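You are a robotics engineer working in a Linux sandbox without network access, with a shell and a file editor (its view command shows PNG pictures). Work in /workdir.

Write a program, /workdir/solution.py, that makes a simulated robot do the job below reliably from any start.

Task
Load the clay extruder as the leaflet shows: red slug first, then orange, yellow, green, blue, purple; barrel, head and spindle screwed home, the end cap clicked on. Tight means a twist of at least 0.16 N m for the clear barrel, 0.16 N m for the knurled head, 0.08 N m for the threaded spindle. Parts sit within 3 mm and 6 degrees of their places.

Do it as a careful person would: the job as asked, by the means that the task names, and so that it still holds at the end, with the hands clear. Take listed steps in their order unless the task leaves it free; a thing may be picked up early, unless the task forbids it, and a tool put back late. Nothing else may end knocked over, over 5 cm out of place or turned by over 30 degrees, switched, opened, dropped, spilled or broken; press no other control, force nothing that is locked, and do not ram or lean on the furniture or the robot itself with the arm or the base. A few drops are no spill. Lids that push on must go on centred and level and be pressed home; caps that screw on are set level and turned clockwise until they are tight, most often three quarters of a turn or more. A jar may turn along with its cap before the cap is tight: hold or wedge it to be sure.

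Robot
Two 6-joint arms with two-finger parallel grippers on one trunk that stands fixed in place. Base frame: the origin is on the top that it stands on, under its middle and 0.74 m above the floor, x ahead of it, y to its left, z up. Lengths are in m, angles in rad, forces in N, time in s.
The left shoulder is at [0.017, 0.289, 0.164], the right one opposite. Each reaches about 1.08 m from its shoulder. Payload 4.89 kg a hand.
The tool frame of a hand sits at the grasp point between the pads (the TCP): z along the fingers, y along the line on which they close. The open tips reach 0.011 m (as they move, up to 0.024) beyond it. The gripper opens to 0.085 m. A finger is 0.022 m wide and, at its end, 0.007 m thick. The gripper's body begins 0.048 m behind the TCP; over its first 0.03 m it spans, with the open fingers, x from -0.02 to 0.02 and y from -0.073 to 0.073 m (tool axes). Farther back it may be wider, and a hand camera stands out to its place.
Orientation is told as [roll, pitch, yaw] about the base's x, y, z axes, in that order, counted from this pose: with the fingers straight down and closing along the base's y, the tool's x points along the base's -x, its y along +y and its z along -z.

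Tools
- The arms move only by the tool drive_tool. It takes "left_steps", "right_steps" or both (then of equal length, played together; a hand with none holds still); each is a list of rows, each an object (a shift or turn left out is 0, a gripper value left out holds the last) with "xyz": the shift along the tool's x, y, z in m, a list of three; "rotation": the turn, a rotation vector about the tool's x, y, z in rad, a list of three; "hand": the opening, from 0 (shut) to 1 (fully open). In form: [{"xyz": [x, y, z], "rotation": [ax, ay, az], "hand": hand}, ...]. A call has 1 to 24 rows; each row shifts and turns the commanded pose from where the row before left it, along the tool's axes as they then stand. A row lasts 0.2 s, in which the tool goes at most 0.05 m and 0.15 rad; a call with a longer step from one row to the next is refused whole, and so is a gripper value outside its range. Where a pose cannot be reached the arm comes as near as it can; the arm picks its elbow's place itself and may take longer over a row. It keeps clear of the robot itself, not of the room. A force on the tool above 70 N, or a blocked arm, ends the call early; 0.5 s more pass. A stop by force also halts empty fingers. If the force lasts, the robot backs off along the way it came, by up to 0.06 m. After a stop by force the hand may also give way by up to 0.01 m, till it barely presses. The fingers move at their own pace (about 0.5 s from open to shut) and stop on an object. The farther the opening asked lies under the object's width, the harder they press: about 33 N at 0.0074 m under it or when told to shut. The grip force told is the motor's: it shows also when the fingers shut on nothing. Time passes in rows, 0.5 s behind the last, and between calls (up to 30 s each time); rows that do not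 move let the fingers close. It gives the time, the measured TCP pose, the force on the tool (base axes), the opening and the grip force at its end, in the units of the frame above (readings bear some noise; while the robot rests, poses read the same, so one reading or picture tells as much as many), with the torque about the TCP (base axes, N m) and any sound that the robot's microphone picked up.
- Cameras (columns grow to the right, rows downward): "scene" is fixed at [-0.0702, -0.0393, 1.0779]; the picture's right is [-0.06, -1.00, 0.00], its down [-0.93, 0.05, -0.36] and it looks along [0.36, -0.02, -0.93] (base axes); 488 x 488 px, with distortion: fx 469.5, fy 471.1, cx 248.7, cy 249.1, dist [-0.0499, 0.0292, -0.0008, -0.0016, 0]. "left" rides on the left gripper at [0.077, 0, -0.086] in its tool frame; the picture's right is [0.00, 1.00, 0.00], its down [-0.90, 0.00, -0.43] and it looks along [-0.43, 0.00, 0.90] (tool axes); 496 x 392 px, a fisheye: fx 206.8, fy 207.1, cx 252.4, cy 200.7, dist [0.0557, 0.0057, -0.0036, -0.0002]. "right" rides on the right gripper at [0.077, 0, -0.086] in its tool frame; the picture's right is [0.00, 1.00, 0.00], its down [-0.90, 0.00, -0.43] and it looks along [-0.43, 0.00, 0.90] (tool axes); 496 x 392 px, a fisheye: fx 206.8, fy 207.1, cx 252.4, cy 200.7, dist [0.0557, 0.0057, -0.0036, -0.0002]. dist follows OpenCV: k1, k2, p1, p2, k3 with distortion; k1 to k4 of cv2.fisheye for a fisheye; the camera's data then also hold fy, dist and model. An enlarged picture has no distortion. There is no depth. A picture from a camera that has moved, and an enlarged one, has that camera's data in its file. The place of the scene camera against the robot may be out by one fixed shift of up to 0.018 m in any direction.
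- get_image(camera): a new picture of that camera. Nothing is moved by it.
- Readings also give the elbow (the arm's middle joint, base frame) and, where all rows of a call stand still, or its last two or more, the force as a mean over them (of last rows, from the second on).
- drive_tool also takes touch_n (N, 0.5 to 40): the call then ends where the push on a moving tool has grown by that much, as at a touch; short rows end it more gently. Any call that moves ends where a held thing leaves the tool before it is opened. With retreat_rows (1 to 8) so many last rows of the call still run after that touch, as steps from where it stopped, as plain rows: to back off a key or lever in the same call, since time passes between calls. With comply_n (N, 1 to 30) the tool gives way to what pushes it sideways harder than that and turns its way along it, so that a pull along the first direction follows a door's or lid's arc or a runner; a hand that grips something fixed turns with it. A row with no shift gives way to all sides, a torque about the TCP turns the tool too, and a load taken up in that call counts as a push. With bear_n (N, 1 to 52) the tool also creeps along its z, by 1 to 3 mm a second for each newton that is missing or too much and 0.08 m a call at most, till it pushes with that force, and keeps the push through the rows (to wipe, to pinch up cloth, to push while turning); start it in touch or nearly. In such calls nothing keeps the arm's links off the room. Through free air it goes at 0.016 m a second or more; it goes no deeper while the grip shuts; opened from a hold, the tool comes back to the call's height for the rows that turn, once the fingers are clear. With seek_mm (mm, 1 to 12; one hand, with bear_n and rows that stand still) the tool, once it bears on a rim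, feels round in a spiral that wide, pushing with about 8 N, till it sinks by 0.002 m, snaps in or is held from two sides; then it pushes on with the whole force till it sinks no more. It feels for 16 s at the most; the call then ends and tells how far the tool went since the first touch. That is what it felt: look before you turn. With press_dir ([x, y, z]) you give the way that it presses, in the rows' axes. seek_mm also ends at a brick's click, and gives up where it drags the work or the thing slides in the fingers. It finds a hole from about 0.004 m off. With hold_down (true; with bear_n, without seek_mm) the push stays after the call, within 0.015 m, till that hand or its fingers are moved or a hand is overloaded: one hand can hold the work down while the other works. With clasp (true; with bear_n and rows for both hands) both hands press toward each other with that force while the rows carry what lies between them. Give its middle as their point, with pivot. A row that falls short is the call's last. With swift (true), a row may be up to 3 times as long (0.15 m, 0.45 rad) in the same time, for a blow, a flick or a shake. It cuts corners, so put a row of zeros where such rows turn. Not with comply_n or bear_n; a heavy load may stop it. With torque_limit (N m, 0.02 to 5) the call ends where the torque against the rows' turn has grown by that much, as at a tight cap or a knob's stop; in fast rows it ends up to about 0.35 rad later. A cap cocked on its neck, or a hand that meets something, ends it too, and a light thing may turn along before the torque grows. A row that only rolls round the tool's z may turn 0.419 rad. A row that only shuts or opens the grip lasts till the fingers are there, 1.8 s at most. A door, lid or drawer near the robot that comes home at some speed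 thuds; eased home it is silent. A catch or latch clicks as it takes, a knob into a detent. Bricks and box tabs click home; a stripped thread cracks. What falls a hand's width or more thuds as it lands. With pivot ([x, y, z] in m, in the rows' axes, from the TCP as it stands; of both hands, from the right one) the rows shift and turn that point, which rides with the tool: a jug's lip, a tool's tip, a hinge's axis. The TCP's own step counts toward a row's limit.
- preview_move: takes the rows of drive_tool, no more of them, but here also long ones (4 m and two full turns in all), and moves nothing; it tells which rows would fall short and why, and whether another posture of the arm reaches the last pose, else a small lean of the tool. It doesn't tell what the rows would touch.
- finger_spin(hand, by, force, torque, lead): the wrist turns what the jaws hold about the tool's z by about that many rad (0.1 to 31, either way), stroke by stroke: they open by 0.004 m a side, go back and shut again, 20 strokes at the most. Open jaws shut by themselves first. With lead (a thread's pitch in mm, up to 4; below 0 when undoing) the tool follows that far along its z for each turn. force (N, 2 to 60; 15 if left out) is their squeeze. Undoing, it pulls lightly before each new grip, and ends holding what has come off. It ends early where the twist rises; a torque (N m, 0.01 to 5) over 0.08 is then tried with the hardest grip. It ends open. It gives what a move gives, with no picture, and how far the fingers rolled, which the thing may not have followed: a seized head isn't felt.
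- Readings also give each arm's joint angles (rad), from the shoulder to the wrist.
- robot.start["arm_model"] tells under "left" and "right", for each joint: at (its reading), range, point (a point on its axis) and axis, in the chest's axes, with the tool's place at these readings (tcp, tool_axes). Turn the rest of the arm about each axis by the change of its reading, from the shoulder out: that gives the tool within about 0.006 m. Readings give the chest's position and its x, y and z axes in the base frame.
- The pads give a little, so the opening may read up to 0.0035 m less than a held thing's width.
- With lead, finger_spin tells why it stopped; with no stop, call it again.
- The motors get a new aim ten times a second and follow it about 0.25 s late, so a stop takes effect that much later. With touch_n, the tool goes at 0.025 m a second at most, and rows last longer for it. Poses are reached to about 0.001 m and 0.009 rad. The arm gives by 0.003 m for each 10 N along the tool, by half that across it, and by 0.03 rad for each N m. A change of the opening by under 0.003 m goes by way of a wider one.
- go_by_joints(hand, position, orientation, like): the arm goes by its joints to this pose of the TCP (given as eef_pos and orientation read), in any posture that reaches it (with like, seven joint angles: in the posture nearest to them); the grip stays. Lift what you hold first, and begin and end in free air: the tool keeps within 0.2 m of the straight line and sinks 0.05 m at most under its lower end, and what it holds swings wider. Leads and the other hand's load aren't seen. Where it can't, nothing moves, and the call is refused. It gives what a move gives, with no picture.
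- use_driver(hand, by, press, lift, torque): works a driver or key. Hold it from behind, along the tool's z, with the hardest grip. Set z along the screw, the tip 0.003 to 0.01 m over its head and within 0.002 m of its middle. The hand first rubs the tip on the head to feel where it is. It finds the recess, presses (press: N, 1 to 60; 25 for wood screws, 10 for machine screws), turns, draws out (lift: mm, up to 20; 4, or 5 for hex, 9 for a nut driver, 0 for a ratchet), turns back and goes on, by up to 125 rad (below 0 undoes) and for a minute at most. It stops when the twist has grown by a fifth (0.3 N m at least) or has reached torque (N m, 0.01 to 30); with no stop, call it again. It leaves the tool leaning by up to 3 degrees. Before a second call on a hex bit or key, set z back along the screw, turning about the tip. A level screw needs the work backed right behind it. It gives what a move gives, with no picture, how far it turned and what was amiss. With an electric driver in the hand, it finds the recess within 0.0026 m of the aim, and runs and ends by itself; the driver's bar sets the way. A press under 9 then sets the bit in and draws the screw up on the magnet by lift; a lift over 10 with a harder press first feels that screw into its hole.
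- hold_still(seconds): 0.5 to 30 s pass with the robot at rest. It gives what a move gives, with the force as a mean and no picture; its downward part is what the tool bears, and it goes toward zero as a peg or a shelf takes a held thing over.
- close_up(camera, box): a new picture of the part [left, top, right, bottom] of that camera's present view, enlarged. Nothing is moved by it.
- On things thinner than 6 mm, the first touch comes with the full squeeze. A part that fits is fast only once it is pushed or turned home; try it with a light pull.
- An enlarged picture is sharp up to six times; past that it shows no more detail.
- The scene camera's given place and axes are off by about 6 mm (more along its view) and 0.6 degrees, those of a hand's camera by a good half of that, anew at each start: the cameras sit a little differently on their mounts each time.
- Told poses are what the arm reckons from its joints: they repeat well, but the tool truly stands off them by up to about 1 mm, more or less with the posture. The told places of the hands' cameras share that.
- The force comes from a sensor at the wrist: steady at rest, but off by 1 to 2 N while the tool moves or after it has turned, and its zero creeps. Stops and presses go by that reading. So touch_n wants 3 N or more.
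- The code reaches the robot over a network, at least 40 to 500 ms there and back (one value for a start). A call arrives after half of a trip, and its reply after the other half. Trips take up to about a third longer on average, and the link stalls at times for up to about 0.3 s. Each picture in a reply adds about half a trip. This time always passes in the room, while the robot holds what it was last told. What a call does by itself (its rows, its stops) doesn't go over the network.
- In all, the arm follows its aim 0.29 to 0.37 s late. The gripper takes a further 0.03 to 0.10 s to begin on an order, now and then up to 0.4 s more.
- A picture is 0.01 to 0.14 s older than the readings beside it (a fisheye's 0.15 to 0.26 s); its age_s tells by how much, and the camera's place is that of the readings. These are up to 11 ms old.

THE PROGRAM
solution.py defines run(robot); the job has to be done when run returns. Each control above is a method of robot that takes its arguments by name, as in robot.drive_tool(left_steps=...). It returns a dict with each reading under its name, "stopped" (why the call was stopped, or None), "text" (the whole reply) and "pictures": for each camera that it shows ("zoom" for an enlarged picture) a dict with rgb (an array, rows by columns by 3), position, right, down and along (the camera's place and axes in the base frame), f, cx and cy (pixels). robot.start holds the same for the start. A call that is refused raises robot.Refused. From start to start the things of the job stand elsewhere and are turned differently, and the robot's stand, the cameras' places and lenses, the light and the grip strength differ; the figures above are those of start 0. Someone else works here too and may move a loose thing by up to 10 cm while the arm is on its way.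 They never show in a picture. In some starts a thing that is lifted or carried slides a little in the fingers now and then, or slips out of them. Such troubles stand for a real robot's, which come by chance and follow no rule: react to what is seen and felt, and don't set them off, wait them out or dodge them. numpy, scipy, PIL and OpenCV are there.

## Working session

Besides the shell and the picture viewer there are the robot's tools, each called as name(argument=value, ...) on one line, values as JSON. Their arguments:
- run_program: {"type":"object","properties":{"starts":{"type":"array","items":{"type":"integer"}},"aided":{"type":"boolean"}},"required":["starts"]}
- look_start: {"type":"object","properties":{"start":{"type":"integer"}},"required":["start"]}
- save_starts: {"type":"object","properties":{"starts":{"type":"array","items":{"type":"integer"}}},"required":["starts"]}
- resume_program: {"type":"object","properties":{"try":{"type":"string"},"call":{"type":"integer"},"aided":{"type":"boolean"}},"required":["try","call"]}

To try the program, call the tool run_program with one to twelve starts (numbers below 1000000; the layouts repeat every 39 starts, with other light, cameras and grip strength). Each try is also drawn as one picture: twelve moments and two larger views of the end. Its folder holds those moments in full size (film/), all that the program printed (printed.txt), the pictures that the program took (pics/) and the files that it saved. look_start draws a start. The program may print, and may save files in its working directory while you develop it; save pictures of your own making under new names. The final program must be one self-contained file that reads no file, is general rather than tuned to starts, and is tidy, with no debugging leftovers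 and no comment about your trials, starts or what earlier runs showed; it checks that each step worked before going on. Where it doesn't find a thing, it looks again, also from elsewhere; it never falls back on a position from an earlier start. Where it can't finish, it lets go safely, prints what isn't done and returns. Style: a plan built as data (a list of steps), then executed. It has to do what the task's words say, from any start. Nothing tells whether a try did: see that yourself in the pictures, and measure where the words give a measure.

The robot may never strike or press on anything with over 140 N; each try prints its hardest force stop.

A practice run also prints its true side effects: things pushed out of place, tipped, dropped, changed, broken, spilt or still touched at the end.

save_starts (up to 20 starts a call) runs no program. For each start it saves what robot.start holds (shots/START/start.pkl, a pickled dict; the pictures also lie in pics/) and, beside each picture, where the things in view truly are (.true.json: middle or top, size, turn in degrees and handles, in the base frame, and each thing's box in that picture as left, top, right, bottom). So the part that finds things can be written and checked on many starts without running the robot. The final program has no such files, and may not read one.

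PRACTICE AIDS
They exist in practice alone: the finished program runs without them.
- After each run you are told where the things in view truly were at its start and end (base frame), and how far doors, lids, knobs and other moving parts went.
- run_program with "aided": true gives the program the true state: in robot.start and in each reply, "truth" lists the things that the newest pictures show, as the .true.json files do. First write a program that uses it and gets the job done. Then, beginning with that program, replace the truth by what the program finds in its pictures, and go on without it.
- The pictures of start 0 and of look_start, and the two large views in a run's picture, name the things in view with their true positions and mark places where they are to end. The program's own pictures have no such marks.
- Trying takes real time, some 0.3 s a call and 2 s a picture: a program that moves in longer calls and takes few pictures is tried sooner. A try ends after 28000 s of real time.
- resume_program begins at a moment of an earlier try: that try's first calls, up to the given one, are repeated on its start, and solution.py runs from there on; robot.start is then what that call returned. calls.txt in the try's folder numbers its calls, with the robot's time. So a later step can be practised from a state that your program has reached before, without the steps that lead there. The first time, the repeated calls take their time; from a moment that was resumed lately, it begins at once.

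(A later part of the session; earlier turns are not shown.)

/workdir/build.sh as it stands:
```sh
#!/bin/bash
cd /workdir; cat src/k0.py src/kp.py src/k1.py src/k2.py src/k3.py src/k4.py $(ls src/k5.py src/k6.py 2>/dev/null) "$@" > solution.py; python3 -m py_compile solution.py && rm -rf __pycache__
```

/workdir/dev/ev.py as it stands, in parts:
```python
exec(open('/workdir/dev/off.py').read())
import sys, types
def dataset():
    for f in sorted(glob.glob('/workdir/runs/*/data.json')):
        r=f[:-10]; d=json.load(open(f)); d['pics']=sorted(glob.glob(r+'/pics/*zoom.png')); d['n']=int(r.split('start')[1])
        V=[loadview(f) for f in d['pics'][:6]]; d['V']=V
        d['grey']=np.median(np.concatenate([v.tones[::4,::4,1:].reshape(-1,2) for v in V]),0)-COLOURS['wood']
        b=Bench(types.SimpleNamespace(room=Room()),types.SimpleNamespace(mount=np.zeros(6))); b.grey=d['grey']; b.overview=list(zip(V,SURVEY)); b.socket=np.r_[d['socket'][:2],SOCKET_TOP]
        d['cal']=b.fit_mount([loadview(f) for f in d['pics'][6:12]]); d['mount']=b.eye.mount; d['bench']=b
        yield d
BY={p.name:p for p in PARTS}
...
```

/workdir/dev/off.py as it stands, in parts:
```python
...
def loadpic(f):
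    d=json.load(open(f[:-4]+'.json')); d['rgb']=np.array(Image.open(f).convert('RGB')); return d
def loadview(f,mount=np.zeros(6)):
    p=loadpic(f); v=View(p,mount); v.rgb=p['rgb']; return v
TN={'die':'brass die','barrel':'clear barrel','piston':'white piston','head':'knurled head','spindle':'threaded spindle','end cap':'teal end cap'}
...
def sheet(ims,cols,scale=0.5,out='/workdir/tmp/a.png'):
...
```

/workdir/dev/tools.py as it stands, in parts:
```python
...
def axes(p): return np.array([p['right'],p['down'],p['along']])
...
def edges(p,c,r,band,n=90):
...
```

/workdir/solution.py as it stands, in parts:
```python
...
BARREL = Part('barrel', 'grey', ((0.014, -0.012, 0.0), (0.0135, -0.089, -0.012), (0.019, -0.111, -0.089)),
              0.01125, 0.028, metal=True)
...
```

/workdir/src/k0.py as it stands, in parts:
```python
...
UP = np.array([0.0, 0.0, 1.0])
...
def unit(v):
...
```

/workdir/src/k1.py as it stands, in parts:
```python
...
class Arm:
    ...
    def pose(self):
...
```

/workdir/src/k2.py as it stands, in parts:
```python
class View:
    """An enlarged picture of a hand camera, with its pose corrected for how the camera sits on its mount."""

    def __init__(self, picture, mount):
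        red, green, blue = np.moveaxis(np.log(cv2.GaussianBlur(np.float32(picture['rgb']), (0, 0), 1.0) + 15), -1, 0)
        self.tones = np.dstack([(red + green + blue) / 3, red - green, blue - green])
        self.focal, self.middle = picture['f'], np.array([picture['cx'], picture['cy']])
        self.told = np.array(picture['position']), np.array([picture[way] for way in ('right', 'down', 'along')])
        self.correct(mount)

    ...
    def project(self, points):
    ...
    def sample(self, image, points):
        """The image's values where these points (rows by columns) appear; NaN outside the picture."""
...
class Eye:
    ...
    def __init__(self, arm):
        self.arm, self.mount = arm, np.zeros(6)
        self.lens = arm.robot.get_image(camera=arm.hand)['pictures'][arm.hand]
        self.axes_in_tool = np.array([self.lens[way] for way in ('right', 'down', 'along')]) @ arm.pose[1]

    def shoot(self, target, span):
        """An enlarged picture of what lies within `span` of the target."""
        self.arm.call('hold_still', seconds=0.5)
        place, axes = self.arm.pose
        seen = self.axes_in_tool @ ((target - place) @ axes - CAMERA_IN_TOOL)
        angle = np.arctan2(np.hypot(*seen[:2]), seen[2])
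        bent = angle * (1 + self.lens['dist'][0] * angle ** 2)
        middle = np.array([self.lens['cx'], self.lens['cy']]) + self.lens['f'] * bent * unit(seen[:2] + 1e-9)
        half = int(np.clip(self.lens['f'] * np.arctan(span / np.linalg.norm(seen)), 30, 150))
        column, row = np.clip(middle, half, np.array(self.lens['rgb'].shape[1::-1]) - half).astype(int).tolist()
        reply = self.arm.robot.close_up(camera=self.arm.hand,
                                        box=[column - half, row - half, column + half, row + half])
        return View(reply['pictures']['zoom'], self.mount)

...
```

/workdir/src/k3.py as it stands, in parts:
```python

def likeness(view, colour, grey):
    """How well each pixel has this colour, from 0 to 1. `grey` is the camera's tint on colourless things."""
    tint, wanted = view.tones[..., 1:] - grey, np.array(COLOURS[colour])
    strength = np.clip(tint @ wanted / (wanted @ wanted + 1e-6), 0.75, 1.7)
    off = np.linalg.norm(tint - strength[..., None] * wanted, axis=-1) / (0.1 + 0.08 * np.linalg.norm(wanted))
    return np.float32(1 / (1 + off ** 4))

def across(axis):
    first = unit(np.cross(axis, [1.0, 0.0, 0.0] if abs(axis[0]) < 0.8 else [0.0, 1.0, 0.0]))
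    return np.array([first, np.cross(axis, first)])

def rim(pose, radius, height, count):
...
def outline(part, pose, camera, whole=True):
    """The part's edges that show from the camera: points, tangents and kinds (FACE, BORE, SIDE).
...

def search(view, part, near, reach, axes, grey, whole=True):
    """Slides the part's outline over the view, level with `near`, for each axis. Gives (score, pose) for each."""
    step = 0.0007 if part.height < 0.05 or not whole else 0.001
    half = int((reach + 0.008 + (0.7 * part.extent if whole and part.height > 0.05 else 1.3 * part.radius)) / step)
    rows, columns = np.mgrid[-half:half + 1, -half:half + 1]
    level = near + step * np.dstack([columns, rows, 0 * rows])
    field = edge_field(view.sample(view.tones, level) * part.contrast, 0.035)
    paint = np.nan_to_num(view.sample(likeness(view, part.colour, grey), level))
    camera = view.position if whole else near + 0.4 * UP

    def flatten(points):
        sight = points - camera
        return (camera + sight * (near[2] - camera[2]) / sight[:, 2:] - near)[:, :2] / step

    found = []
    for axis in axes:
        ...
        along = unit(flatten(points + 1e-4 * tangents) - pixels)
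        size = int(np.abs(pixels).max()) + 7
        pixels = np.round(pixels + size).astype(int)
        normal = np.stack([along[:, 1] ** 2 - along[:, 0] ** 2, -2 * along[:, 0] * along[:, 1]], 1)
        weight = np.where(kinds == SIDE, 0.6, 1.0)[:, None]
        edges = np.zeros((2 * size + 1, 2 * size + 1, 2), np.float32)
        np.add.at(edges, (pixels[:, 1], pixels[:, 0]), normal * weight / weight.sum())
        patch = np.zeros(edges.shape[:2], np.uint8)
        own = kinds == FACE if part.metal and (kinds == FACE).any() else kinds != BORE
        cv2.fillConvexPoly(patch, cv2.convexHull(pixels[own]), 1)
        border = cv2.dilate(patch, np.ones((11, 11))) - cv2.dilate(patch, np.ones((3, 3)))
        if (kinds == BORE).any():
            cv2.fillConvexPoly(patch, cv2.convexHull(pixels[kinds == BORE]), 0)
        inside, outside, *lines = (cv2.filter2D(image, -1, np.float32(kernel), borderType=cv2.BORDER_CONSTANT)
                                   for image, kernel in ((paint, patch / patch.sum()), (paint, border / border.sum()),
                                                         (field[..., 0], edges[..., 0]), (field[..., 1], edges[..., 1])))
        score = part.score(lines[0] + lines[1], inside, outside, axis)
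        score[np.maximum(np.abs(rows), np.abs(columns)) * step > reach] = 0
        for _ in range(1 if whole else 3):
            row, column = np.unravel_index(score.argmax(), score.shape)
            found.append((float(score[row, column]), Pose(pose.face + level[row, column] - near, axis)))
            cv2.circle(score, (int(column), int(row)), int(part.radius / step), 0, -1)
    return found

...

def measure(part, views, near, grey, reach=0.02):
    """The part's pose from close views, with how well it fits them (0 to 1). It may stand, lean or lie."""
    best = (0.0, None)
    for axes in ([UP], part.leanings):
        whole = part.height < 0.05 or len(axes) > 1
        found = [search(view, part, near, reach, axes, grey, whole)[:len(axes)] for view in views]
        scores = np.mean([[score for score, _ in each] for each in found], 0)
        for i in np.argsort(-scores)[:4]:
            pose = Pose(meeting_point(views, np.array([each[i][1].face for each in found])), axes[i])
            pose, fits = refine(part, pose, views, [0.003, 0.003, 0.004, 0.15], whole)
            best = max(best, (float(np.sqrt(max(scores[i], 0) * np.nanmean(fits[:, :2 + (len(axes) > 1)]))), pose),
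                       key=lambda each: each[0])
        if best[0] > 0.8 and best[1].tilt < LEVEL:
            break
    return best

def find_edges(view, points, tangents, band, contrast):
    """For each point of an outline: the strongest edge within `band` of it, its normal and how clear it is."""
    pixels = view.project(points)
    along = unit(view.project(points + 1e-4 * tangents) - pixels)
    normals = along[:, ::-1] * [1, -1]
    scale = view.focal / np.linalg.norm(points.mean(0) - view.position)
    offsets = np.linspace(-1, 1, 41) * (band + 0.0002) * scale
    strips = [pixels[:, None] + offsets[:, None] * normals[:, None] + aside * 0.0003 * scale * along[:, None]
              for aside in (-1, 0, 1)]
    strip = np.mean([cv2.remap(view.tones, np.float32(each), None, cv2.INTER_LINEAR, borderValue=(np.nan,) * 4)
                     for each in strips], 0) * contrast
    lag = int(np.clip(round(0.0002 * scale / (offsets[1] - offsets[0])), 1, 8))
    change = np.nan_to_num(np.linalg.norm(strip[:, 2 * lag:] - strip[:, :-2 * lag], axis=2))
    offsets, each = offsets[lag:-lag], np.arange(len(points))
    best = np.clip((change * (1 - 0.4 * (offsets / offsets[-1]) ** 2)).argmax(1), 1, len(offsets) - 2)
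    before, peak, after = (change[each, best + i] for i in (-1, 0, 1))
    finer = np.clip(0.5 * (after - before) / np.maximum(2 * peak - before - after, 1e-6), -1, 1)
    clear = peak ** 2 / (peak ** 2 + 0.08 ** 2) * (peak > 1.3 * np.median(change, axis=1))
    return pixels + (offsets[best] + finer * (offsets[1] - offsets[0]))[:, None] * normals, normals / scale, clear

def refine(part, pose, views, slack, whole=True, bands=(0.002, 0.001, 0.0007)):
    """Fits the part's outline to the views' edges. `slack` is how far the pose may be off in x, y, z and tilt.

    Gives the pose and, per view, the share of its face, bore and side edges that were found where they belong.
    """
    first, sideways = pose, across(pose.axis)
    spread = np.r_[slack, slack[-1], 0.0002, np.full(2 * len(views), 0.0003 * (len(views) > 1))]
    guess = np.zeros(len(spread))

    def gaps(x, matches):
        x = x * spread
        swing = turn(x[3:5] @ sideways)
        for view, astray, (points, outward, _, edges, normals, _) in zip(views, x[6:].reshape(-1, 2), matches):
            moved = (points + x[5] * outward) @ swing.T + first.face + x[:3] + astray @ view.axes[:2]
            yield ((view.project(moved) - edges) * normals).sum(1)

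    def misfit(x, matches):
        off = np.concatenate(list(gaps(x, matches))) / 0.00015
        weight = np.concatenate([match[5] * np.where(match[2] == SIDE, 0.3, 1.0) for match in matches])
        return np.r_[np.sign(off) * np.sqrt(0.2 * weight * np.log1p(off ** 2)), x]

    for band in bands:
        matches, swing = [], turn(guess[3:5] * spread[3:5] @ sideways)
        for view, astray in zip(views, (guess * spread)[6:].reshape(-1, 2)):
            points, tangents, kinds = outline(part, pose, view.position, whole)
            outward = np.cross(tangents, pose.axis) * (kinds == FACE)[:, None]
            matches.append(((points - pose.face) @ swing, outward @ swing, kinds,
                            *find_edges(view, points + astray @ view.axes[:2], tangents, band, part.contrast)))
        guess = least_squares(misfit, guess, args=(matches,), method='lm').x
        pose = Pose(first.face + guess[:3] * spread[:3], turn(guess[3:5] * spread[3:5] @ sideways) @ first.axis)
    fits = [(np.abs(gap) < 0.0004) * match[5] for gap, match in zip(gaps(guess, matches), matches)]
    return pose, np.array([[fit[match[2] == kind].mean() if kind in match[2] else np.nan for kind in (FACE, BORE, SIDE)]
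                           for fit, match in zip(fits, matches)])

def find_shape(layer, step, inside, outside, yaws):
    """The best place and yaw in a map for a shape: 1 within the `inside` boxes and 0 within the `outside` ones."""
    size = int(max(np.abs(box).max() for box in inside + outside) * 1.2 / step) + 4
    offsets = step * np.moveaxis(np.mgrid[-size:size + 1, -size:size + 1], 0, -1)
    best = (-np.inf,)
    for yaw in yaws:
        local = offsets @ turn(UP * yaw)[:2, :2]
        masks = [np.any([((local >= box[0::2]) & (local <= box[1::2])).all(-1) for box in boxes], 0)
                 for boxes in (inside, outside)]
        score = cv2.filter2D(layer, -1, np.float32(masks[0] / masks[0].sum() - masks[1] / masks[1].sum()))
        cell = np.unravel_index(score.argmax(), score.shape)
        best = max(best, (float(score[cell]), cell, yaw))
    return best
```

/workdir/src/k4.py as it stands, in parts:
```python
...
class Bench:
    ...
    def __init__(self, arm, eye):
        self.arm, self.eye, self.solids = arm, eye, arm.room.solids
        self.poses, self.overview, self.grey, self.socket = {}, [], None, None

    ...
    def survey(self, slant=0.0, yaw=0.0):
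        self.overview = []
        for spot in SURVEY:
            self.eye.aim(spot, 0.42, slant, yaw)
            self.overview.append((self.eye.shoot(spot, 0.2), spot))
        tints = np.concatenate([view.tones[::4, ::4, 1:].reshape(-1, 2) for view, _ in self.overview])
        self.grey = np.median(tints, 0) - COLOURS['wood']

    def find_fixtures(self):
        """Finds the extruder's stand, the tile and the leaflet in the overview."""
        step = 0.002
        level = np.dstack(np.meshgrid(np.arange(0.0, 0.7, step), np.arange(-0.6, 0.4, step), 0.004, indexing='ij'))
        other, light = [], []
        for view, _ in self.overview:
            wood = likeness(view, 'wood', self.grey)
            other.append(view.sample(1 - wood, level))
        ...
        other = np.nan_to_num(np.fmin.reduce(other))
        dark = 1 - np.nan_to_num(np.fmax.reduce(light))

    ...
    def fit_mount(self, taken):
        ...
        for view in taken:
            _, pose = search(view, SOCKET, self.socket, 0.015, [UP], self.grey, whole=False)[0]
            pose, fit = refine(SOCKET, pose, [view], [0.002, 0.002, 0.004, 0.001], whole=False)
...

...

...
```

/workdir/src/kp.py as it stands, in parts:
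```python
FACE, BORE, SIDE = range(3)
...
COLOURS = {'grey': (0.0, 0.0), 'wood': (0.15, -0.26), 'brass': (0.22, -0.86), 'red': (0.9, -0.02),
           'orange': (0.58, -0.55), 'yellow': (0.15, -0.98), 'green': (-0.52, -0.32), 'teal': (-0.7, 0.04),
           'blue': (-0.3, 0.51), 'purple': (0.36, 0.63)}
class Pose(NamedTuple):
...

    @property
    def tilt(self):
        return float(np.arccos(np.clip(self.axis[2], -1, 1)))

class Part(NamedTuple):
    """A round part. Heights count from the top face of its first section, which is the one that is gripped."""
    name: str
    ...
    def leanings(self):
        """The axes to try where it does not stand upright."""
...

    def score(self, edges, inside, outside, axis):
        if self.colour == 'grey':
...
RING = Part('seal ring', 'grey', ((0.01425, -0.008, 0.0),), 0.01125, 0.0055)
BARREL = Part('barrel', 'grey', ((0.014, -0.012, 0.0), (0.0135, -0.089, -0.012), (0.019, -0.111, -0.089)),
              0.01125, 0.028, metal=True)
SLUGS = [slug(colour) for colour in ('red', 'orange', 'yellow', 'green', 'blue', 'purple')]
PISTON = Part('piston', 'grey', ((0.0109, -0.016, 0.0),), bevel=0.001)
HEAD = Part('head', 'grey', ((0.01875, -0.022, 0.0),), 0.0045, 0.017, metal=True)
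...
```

View /workdir/tmp/a.png

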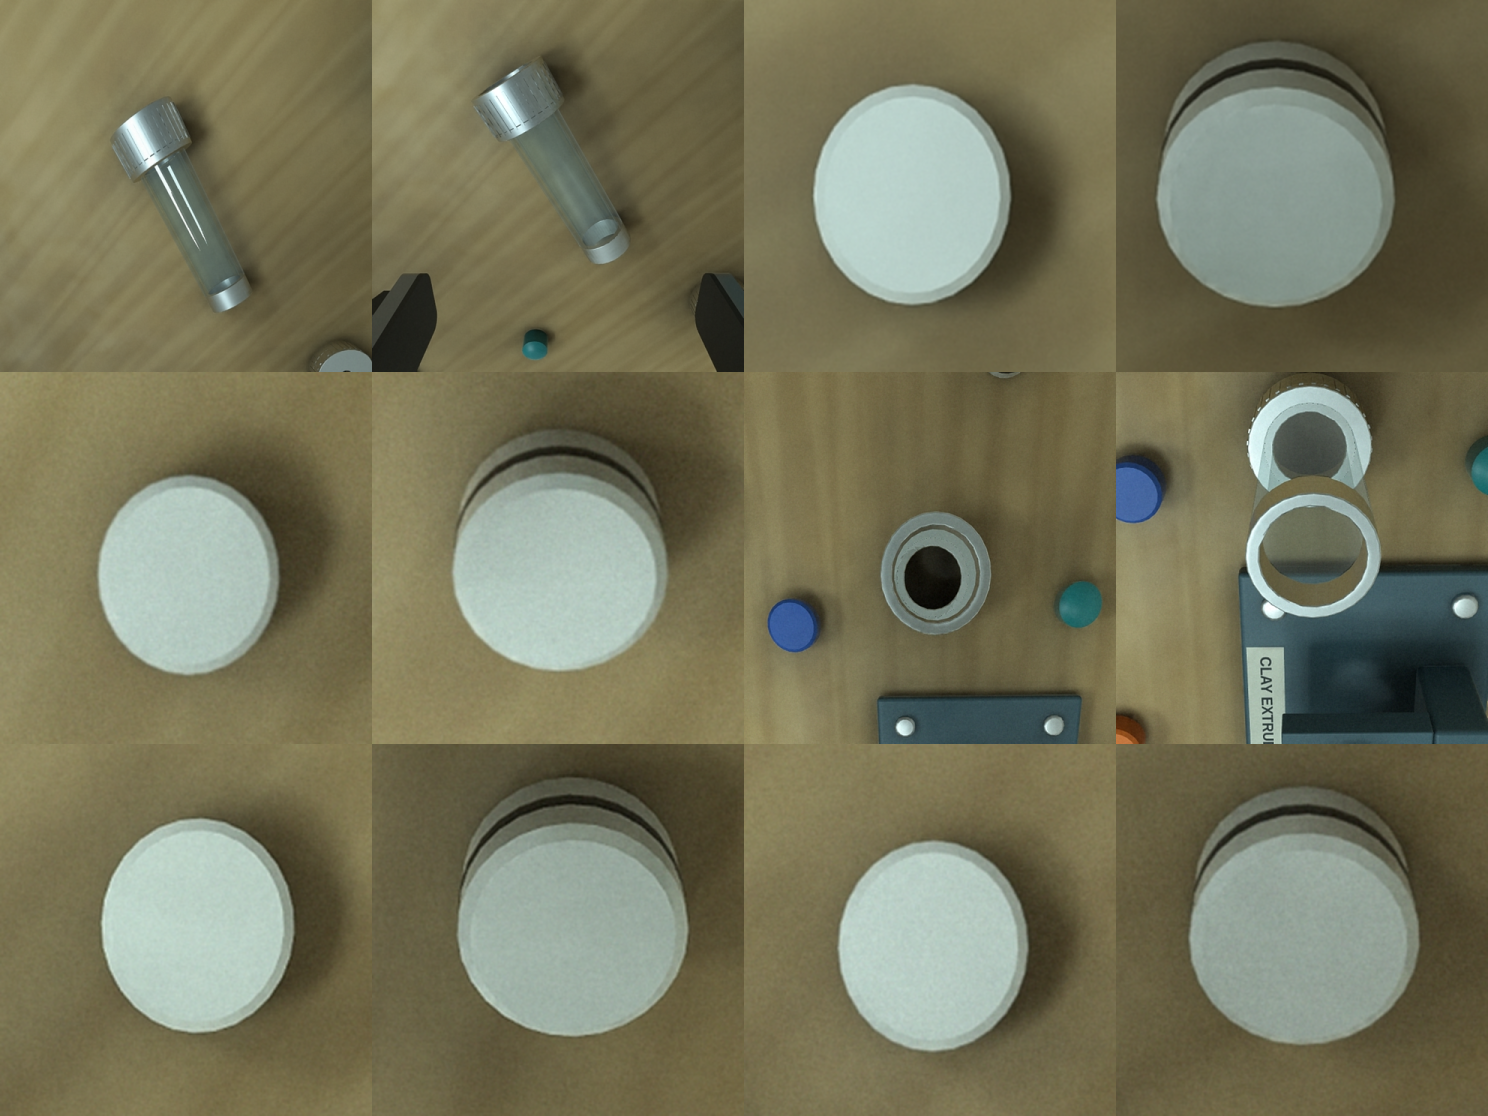

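```bash
cd /workdir && cp -r src src_bak1 && python3 - <<'E'
import re
def sub(f,a,b,n=1):
    s=open(f).read(); assert s.count(a)>=1,(f,a); s=s.replace(a,b); open(f,'w').write(s)
sub('src/kp.py','''    @property
    def contrast(self):
        """How much lightness and the two tints count toward its edges."""
        return np.float32([0.15 if self.bevel and self.colour != 'grey' else 1.0, 1.3, 1.3])

''','')
sub('src/kp.py',"PISTON = Part('piston', 'grey', ((0.0109, -0.016, 0.0),), bevel=0.001)","PISTON = Part('piston', 'grey', ((0.0109, -0.015, 0.0), (0.011, -0.009, -0.005)), 0.0, 0.005)")
sub('src/kp.py',"def score(self, edges, inside, outside, axis):","def score(self, edges, inside, outside):")
sub('src/k3.py','''def likeness(view, colour, grey):
    """How well each pixel has this colour, from 0 to 1. `grey` is the camera's tint on colourless things."""
    tint, wanted = view.tones[..., 1:] - grey, np.array(COLOURS[colour])
''','''def likeness(view, colour):
    """How well each pixel has this colour, from 0 to 1."""
    tint, wanted = view.tones[..., 1:], np.array(COLOURS[colour])
''')
sub('src/k3.py','''def across(axis):''','''def edge_tones(view, part):
    """The tones in which the part's outline stands out. A bevelled part is told by its colour alone."""
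    if not part.bevel:
        return view.tones * np.float32([1.0, 1.3, 1.3])
    wanted, tint = np.array(COLOURS[part.colour]), view.tones[..., 1:]
    return np.float32(np.dstack([0.05 * view.tones[..., 0], 1.5 * np.minimum(tint @ wanted / (wanted @ wanted), 0.7),
                                 0.5 * tint @ (unit(wanted)[::-1] * [1, -1])]))

def across(axis):''')
sub('src/k3.py','def search(view, part, near, reach, axes, grey, whole=True):','def search(view, part, near, reach, axes, whole=True):')
sub('src/k3.py','view.sample(view.tones, level) * part.contrast','view.sample(edge_tones(view, part), level)')
sub('src/k3.py','likeness(view, part.colour, grey)','likeness(view, part.colour)')
sub('src/k3.py','inside, outside, axis)','inside, outside)')
sub('src/k3.py','def measure(part, views, near, grey, reach=0.02):','def measure(part, views, near, reach=0.02):')
sub('src/k3.py','axes, grey, whole)[','axes, whole)[')
sub('src/k3.py','def find_edges(view, points, tangents, band, contrast):','def find_edges(view, tones, points, tangents, band):')
sub('src/k3.py','''cv2.remap(view.tones, np.float32(each), None, cv2.INTER_LINEAR, borderValue=(np.nan,) * 4)
                     for each in strips], 0) * contrast''','''cv2.remap(tones, np.float32(each), None, cv2.INTER_LINEAR, borderValue=(np.nan,) * 4)
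                     for each in strips], 0)''')
sub('src/k3.py','''    first, sideways = pose, across(pose.axis)
''','''    first, sideways, images = pose, across(pose.axis), [edge_tones(view, part) for view in views]
''')
sub('src/k3.py','''        for view, astray in zip(views, (guess * spread)[6:].reshape(-1, 2)):''','''        for view, tones, astray in zip(views, images, (guess * spread)[6:].reshape(-1, 2)):''')
sub('src/k3.py','''*find_edges(view, points + astray @ view.axes[:2], tangents, band, part.contrast)))''','''*find_edges(view, tones, points + astray @ view.axes[:2], tangents, band)))''')
sub('src/k2.py','''    def __init__(self, picture, mount):''','''    def __init__(self, picture, mount, cast):''')
sub('src/k2.py','''red - green, blue - green])
''','''red - green, blue - green]) - cast
''')
sub('src/k2.py','self.arm, self.mount = arm, np.zeros(6)','self.arm, self.mount, self.cast = arm, np.zeros(6), np.zeros(3, np.float32)')
sub('src/k2.py',"['zoom'], self.mount)","['zoom'], self.mount, self.cast)")
sub('src/k4.py','self.poses, self.overview, self.grey, self.socket = {}, [], None, None','self.poses, self.overview, self.socket, self.stand_yaw = {}, [], None, 0.0')
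sub('src/k4.py','''        self.grey = np.median(tints, 0) - COLOURS['wood']
''','''        cast = np.float32([0, *(np.median(tints, 0) - COLOURS['wood'])])
        self.eye.cast = self.eye.cast + cast
        for view, _ in self.overview:
            view.tones -= cast
''')
sub('src/k4.py',"likeness(view, 'wood', self.grey)","likeness(view, 'wood')")
sub('src/k4.py',"[UP], self.grey, whole=False)","[UP], whole=False)")
sub('dev/off.py','''def loadview(f,mount=np.zeros(6)):
    p=loadpic(f); v=View(p,mount)''','''def loadview(f,mount=np.zeros(6),cast=np.zeros(3,np.float32)):
    p=loadpic(f); v=View(p,mount,cast)''')
sub('dev/ev.py','''        d['grey']=np.median(np.concatenate([v.tones[::4,::4,1:].reshape(-1,2) for v in V]),0)-COLOURS['wood']
''','''        d['cast']=np.float32([0,*(np.median(np.concatenate([v.tones[::4,::4,1:].reshape(-1,2) for v in V]),0)-COLOURS['wood'])])
        for v in V: v.tones-=d['cast']
''')
sub('dev/ev.py'," b.grey=d['grey'];","")
sub('dev/ev.py',"[loadview(f) for f in d['pics'][6:12]]","[loadview(f,cast=d['cast']) for f in d['pics'][6:12]]")
E
cat > tmp/c.py <<'E'
exec(open('dev/ev.py').read())
R={}
for d in dataset():
    for name,k,P,t1,t2 in d['looks']:
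        p=BY[name]
        if not (p.bevel or p is PISTON): continue
        P=np.array(P); V=[loadview(d['pics'][k+j],d['mount'],d['cast']) for j in (0,1)]
        t=time.time(); q,pose=measure(p,V,np.r_[P[:2]+0.003,p.height]); 
        c=pose.face-pose.axis*p.height/2
        R.setdefault(name,[]).append((q,np.degrees(pose.tilt)-t1['tilt'],*(1000*(c-t1['centre'])),time.time()-t))
for k,v in R.items():
    v=np.array(v); print(k,'q',np.sort(v[:,0]).round(2),'\n   tilt',v[:,1].round(),'z',v[:,4].round(1),'t',v[:,5].mean().round(1))
E
python3 tmp/c.py
```

```text
red slug q [0.79 0.87 0.89 0.9  0.9  0.91 0.91 0.91 0.91 0.91] 
   tilt [-9.  4. -1.  3.  4.  5. -1.  4.  3.  3.] z [ 0.4  0.8 -2.3  1.  -2.1 -1.3 -0.2  1.3  0.4 -0.8] t 0.5
orange slug q [0.86 0.86 0.87 0.87 0.87 0.88 0.88 0.88 0.88 0.9 ] 
   tilt [4. 3. 4. 4. 4. 5. 4. 3. 4. 3.] z [ 1.9  0.2 -1.6 -0.1 -0.3 -0.7 -1.5  1.3  1.6 -0.1] t 0.3
yellow slug q [0.91 0.91 0.91 0.91 0.91 0.92 0.93 0.93 0.94 0.95] 
   tilt [4. 4. 5. 4. 5. 5. 4. 4. 2. 4.] z [ 1.3  1.3  0.1  0.9  0.8 -1.7 -1.4  0.1 -0.2 -2.6] t 0.1
green slug q [0.87 0.88 0.89 0.89 0.89 0.9  0.9  0.91 0.92 0.92] 
   tilt [ 4.  4.  3.  4. -1.  4.  2.  3.  2.  4.] z [-0.2  1.7 -2.8  0.9 -0.8 -1.  -1.7 -3.2 -2.  -1.9] t 0.3
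blue slug q [0.9  0.92 0.92 0.92 0.92 0.93 0.93 0.93 0.93 0.94] 
   tilt [ 4.  0.  5.  1.  3. -1.  3.  2.  4.  4.] z [ 1.  -1.5 -0.2  0.9  0.1 -1.1 -0.7 -1.2  0.3 -1.8] t 0.4
purple slug q [0.92 0.92 0.93 0.93 0.93 0.94 0.94 0.94 0.94 0.96] 
   tilt [4. 3. 4. 3. 3. 4. 3. 4. 4. 4.] z [-0.5  1.3 -0.   1.7 -0.5 -1.  -0.4 -0.   0.7 -1.4] t 0.1
piston q [0.86 0.87 0.87 0.87 0.88 0.88 0.89 0.89 0.89 0.89] 
   tilt [2. 1. 0. 0. 1. 3. 1. 1. 1. 1.] z [ 0.5  1.4  0.3  0.5 -2.  -1.3 -1.  -0.1  2.5 -1.1] t 0.2
end cap q [0.85 0.86 0.87 0.87 0.87 0.88 0.88 0.88 0.89 0.89] 
   tilt [2. 0. 1. 1. 1. 0. 1. 2. 1. 0.] z [-1.9 -1.1 -0.6  0.9 -1.9 -2.5 -2.  -2.5  0.2 -2.4] t 0.1
```

```bash
cd /workdir && cat > tmp/c.py <<'E'
exec(open('dev/ev.py').read())
D=list(dataset())
for bev,r in ((0.0005,0.0105),(0.001,0.0105),(0.0015,0.0105),(0.001,0.0107)):
    R=[]
    for d in D:
        for name,k,P,t1,t2 in d['looks']:
            if 'slug' not in name or t1['tilt']>2 or name[0] not in 'rbg': continue
            p=BY[name]._replace(bevel=bev,body=((r,-0.012,0.0),))
            P=np.array(P); V=[loadview(d['pics'][k+j],d['mount'],d['cast']) for j in (0,1)]
            q,pose=measure(p,V,np.r_[P[:2]+0.003,p.height]); c=pose.face-pose.axis*p.height/2
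            toward=unit((V[1].position-P)*[1,1,0])
            R.append((q,np.degrees(pose.axis@toward),1000*(c-t1['centre'])[2]))
    print(bev,r,np.mean(R,0),np.std(R,0))
d=[d for d in D if d['n']==8][0]
name,k,P,t1,t2=[l for l in d['looks'] if l[0]=='barrel'][0]; print(t1)
V=[loadview(d['pics'][k+j],d['mount'],d['cast']) for j in (0,1)]
ims=[]
for body in (BARREL.body,((0.014, -0.011, 0.0), (0.0135, -0.087, -0.011), (0.019, -0.111, -0.087))):
    p=BARREL._replace(body=body)
    q,pose=measure(p,V,np.r_[np.array(P[:2])+0.003,p.height]); print(q,pose,np.degrees(pose.tilt), refine(p,pose,V,[0.001,0.001,0.001,0.01])[1])
    for v in V:
        c=v.project(pose.face-0.055*pose.axis).astype(int); big=cv2.resize(v.rgb,None,fx=3,fy=3,interpolation=cv2.INTER_CUBIC)
        for u in v.project(outline(p,pose,v.position)[0])*3+1: cv2.circle(big,(int(u[0]),int(u[1])),1,(255,0,0),-1)
        ims.append(big[max(0,3*c[1]-500):3*c[1]+500,max(0,3*c[0]-350):3*c[0]+350])
sheet(ims[:2],2,1)
E
python3 tmp/c.py
```

```text
0.0005 0.0105 [ 0.901  4.501 -0.996] [0.016 0.515 1.431]
0.001 0.0105 [ 0.909  3.291 -0.625] [0.017 1.27  1.326]
0.0015 0.0105 [0.916 0.849 0.004] [0.017 1.659 1.165]
0.001 0.0107 [ 0.906  3.316 -0.867] [0.018 1.078 1.33 ]
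{'name': 'clear barrel', 'centre': [0.199, 0.213, 0.017], 'size': [0.039, 0.037, 0.111], 'yaw': -108.0, 'tilt': 93, 'foot_top_z': [-0.013, 0.046]}
0.2477628706566083 Pose(face=array([0.254, 0.196, 0.015]), axis=array([ 0.961, -0.275, -0.014])) 90.79232506269304 [[  nan   nan 0.095]
 [0.409   nan 0.171]]
0.24170890667966044 Pose(face=array([0.252, 0.197, 0.016]), axis=array([ 0.962, -0.272, -0.019])) 91.06870455214656 [[  nan   nan 0.077]
 [0.381   nan 0.205]]
```

View /workdir/tmp/a.png

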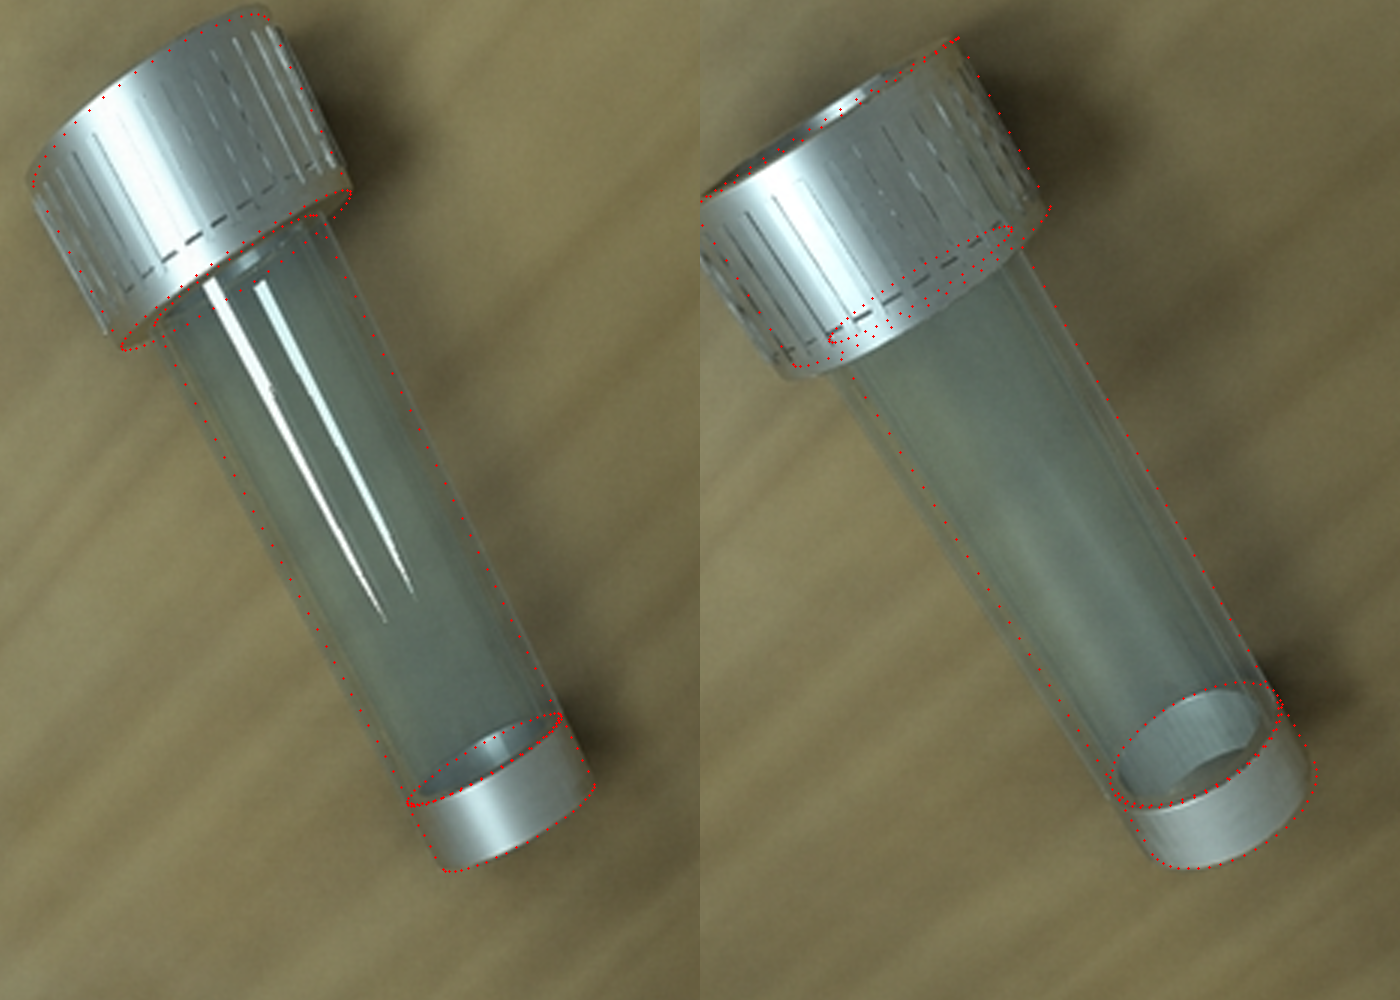

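```bash
cd /workdir && cat > dev/sub.py <<'E'
def sub(f,a,b):
    f='/workdir/'+f; s=open(f).read(); assert s.count(a)>=1,(f,a); open(f,'w').write(s.replace(a,b))
E
python3 - <<'E'
exec(open('/workdir/dev/sub.py').read())
sub('src/kp.py','bevel=0.001)','bevel=0.0015)')
sub('src/kp.py','((0.014, -0.012, 0.0), (0.0135, -0.089, -0.012), (0.019, -0.111, -0.089))','((0.014, -0.011, 0.0), (0.0139, -0.087, -0.011), (0.019, -0.111, -0.087))')
sub('src/kp.py','''    def score(self, edges, inside, outside):
        if self.colour == 'grey':
            return edges * (0.4 + 0.6 * inside)
        return 0.5 * (edges * inside + inside - outside)

''','')
sub('src/k3.py','''        own = kinds == FACE if part.metal and (kinds == FACE).any() else kinds != BORE
        cv2.fillConvexPoly(patch, cv2.convexHull(pixels[own]), 1)
''','''        stands = axis[2] > 0.99
        sections = [(part.radius, 0.0, 0.0)] if not whole or (part.metal and stands) else part.body
        for radius, *heights in sections:
            ends = np.vstack([rim(pose, radius, height - part.bevel * np.sign(height + 1e-6), 24)[0] for height in heights])
            cv2.fillConvexPoly(patch, cv2.convexHull(np.round(flatten(ends) + size).astype(int)), 1)
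''')
sub('src/k3.py','''        score = part.score(lines[0] + lines[1], inside, outside)
''','''        if part.colour == 'grey' and (stands or part.height < 0.05):
            score = sum(lines) * (0.4 + 0.6 * inside)
        else:
            score = 0.5 * (sum(lines) * inside + inside - outside)
''')
E
cat > tmp/c.py <<'E'
exec(open('dev/ev.py').read())
D=list(dataset())
d=[d for d in D if d['n']==8][0]
name,k,P,t1,t2=[l for l in d['looks'] if l[0]=='barrel'][0]; print(t1)
V=[loadview(d['pics'][k+j],d['mount'],d['cast']) for j in (0,1)]
p=BARREL; t=time.time()
for v in V:
    f=search(v,p,np.r_[np.array(P[:2])+0.003,p.height],0.02,p.leanings); print(np.array([s for s,_ in f]).round(2))
q,pose=measure(p,V,np.r_[np.array(P[:2])+0.003,p.height]); print(q,pose,np.degrees(pose.tilt), refine(p,pose,V,[0.001,0.001,0.001,0.01])[1],time.time()-t)
for d in D[:5]:
    t=time.time(); out=[]
    for v,spot in d['bench'].overview:
        f=search(v,p,spot+p.height*UP,0.2,p.leanings[::3]); s,pose=max(f,key=lambda e:e[0]); out.append((round(s,2),(pose.face-0.055*pose.axis).round(2).tolist()))
    print(d['n'],out,time.time()-t)
E
python3 tmp/c.py
```

```text
{'name': 'clear barrel', 'centre': [0.199, 0.213, 0.017], 'size': [0.039, 0.037, 0.111], 'yaw': -108.0, 'tilt': 93, 'foot_top_z': [-0.013, 0.046]}
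[0.2  0.15 0.13 0.13 0.12 0.13 0.12 0.13 0.12 0.12 0.11 0.11 0.11 0.1  0.1  0.09 0.07 0.06 0.08 0.08 0.08 0.08 0.09 0.09 0.09 0.09 0.09 0.1  0.14 0.2  0.24 0.28 0.29 0.31 0.29 0.25 0.19 0.14 0.11
 0.09 0.09 0.09 0.09 0.1  0.09 0.1  0.1  0.1  0.1  0.1  0.08 0.06 0.04 0.04 0.05 0.09 0.11 0.12 0.12 0.12 0.12 0.12 0.12 0.12 0.13 0.19 0.26 0.33 0.38 0.41 0.38 0.29]
[0.24 0.18 0.14 0.13 0.12 0.12 0.11 0.11 0.11 0.11 0.11 0.11 0.11 0.12 0.12 0.12 0.12 0.12 0.12 0.11 0.1  0.1  0.1  0.1  0.09 0.1  0.1  0.11 0.14 0.19 0.24 0.29 0.32 0.34 0.34 0.31 0.25 0.19 0.14
 0.1  0.1  0.1  0.1  0.1  0.09 0.1  0.1  0.11 0.11 0.11 0.12 0.12 0.12 0.12 0.12 0.12 0.11 0.11 0.1  0.1  0.1  0.09 0.11 0.12 0.14 0.19 0.26 0.33 0.39 0.43 0.37 0.31]
0.30243328505309 Pose(face=array([0.252, 0.196, 0.016]), axis=array([ 0.962, -0.271, -0.01 ])) 90.57614334824594 [[  nan   nan 0.074]
 [0.368   nan 0.215]] 5.718173503875732
11 [(0.35, [0.31, -0.38, 0.02]), (0.37, [0.27, -0.39, 0.02]), (0.32, [0.23, -0.22, 0.02]), (0.31, [0.51, 0.09, 0.02]), (0.32, [0.51, 0.03, 0.02]), (0.32, [0.02, 0.05, 0.02])] 15.264824151992798
8 [(0.32, [0.55, -0.26, 0.02]), (0.26, [0.14, -0.31, 0.02]), (0.36, [0.16, -0.15, 0.02]), (0.27, [0.46, -0.02, 0.02]), (0.33, [0.46, 0.14, 0.02]), (0.4, [0.18, 0.2, 0.02])] 15.359853744506836
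1 [(0.32, [0.55, -0.25, 0.02]), (0.37, [0.22, -0.37, 0.02]), (0.38, [0.2, -0.2, 0.02]), (0.3, [0.51, 0.1, 0.02]), (0.34, [0.47, 0.14, 0.02]), (0.29, [0.02, 0.05, 0.02])] 17.500681400299072
12 [(0.35, [0.31, -0.31, 0.02]), (0.39, [0.23, -0.35, 0.02]), (0.38, [0.2, -0.18, 0.02]), (0.32, [0.28, -0.18, 0.02]), (0.32, [0.46, 0.15, 0.02]), (0.27, [0.02, 0.05, 0.02])] 16.577619075775146
15 [(0.39, [0.29, -0.31, 0.02]), (0.34, [0.21, -0.35, 0.02]), (0.34, [0.17, -0.19, 0.02]), (0.38, [0.28, -0.18, 0.02]), (0.32, [0.47, 0.13, 0.02]), (0.28, [0.02, 0.05, 0.02])] 17.73957633972168
```

```bash
cd /workdir && cat > tmp/c.py <<'E'
exec(open('dev/ev.py').read())
D=list(dataset())
d=[d for d in D if d['n']==8][0]
ims=[]
name,k,P,t1,t2=[l for l in d['looks'] if l[0]=='barrel'][0]
V=[loadview(d['pics'][k+j],d['mount'],d['cast']) for j in (0,1)]
for v in [d['V'][4],d['V'][5],V[0]]:
    g=likeness(v,'grey'); w=1-likeness(v,'wood')
    ims+=[v.rgb,np.uint8(np.dstack([g]*3)*255),np.uint8(np.dstack([w]*3)*255)]
sheet(ims,3,0.8)
E
python3 tmp/c.py
```

```text
(no output)
```

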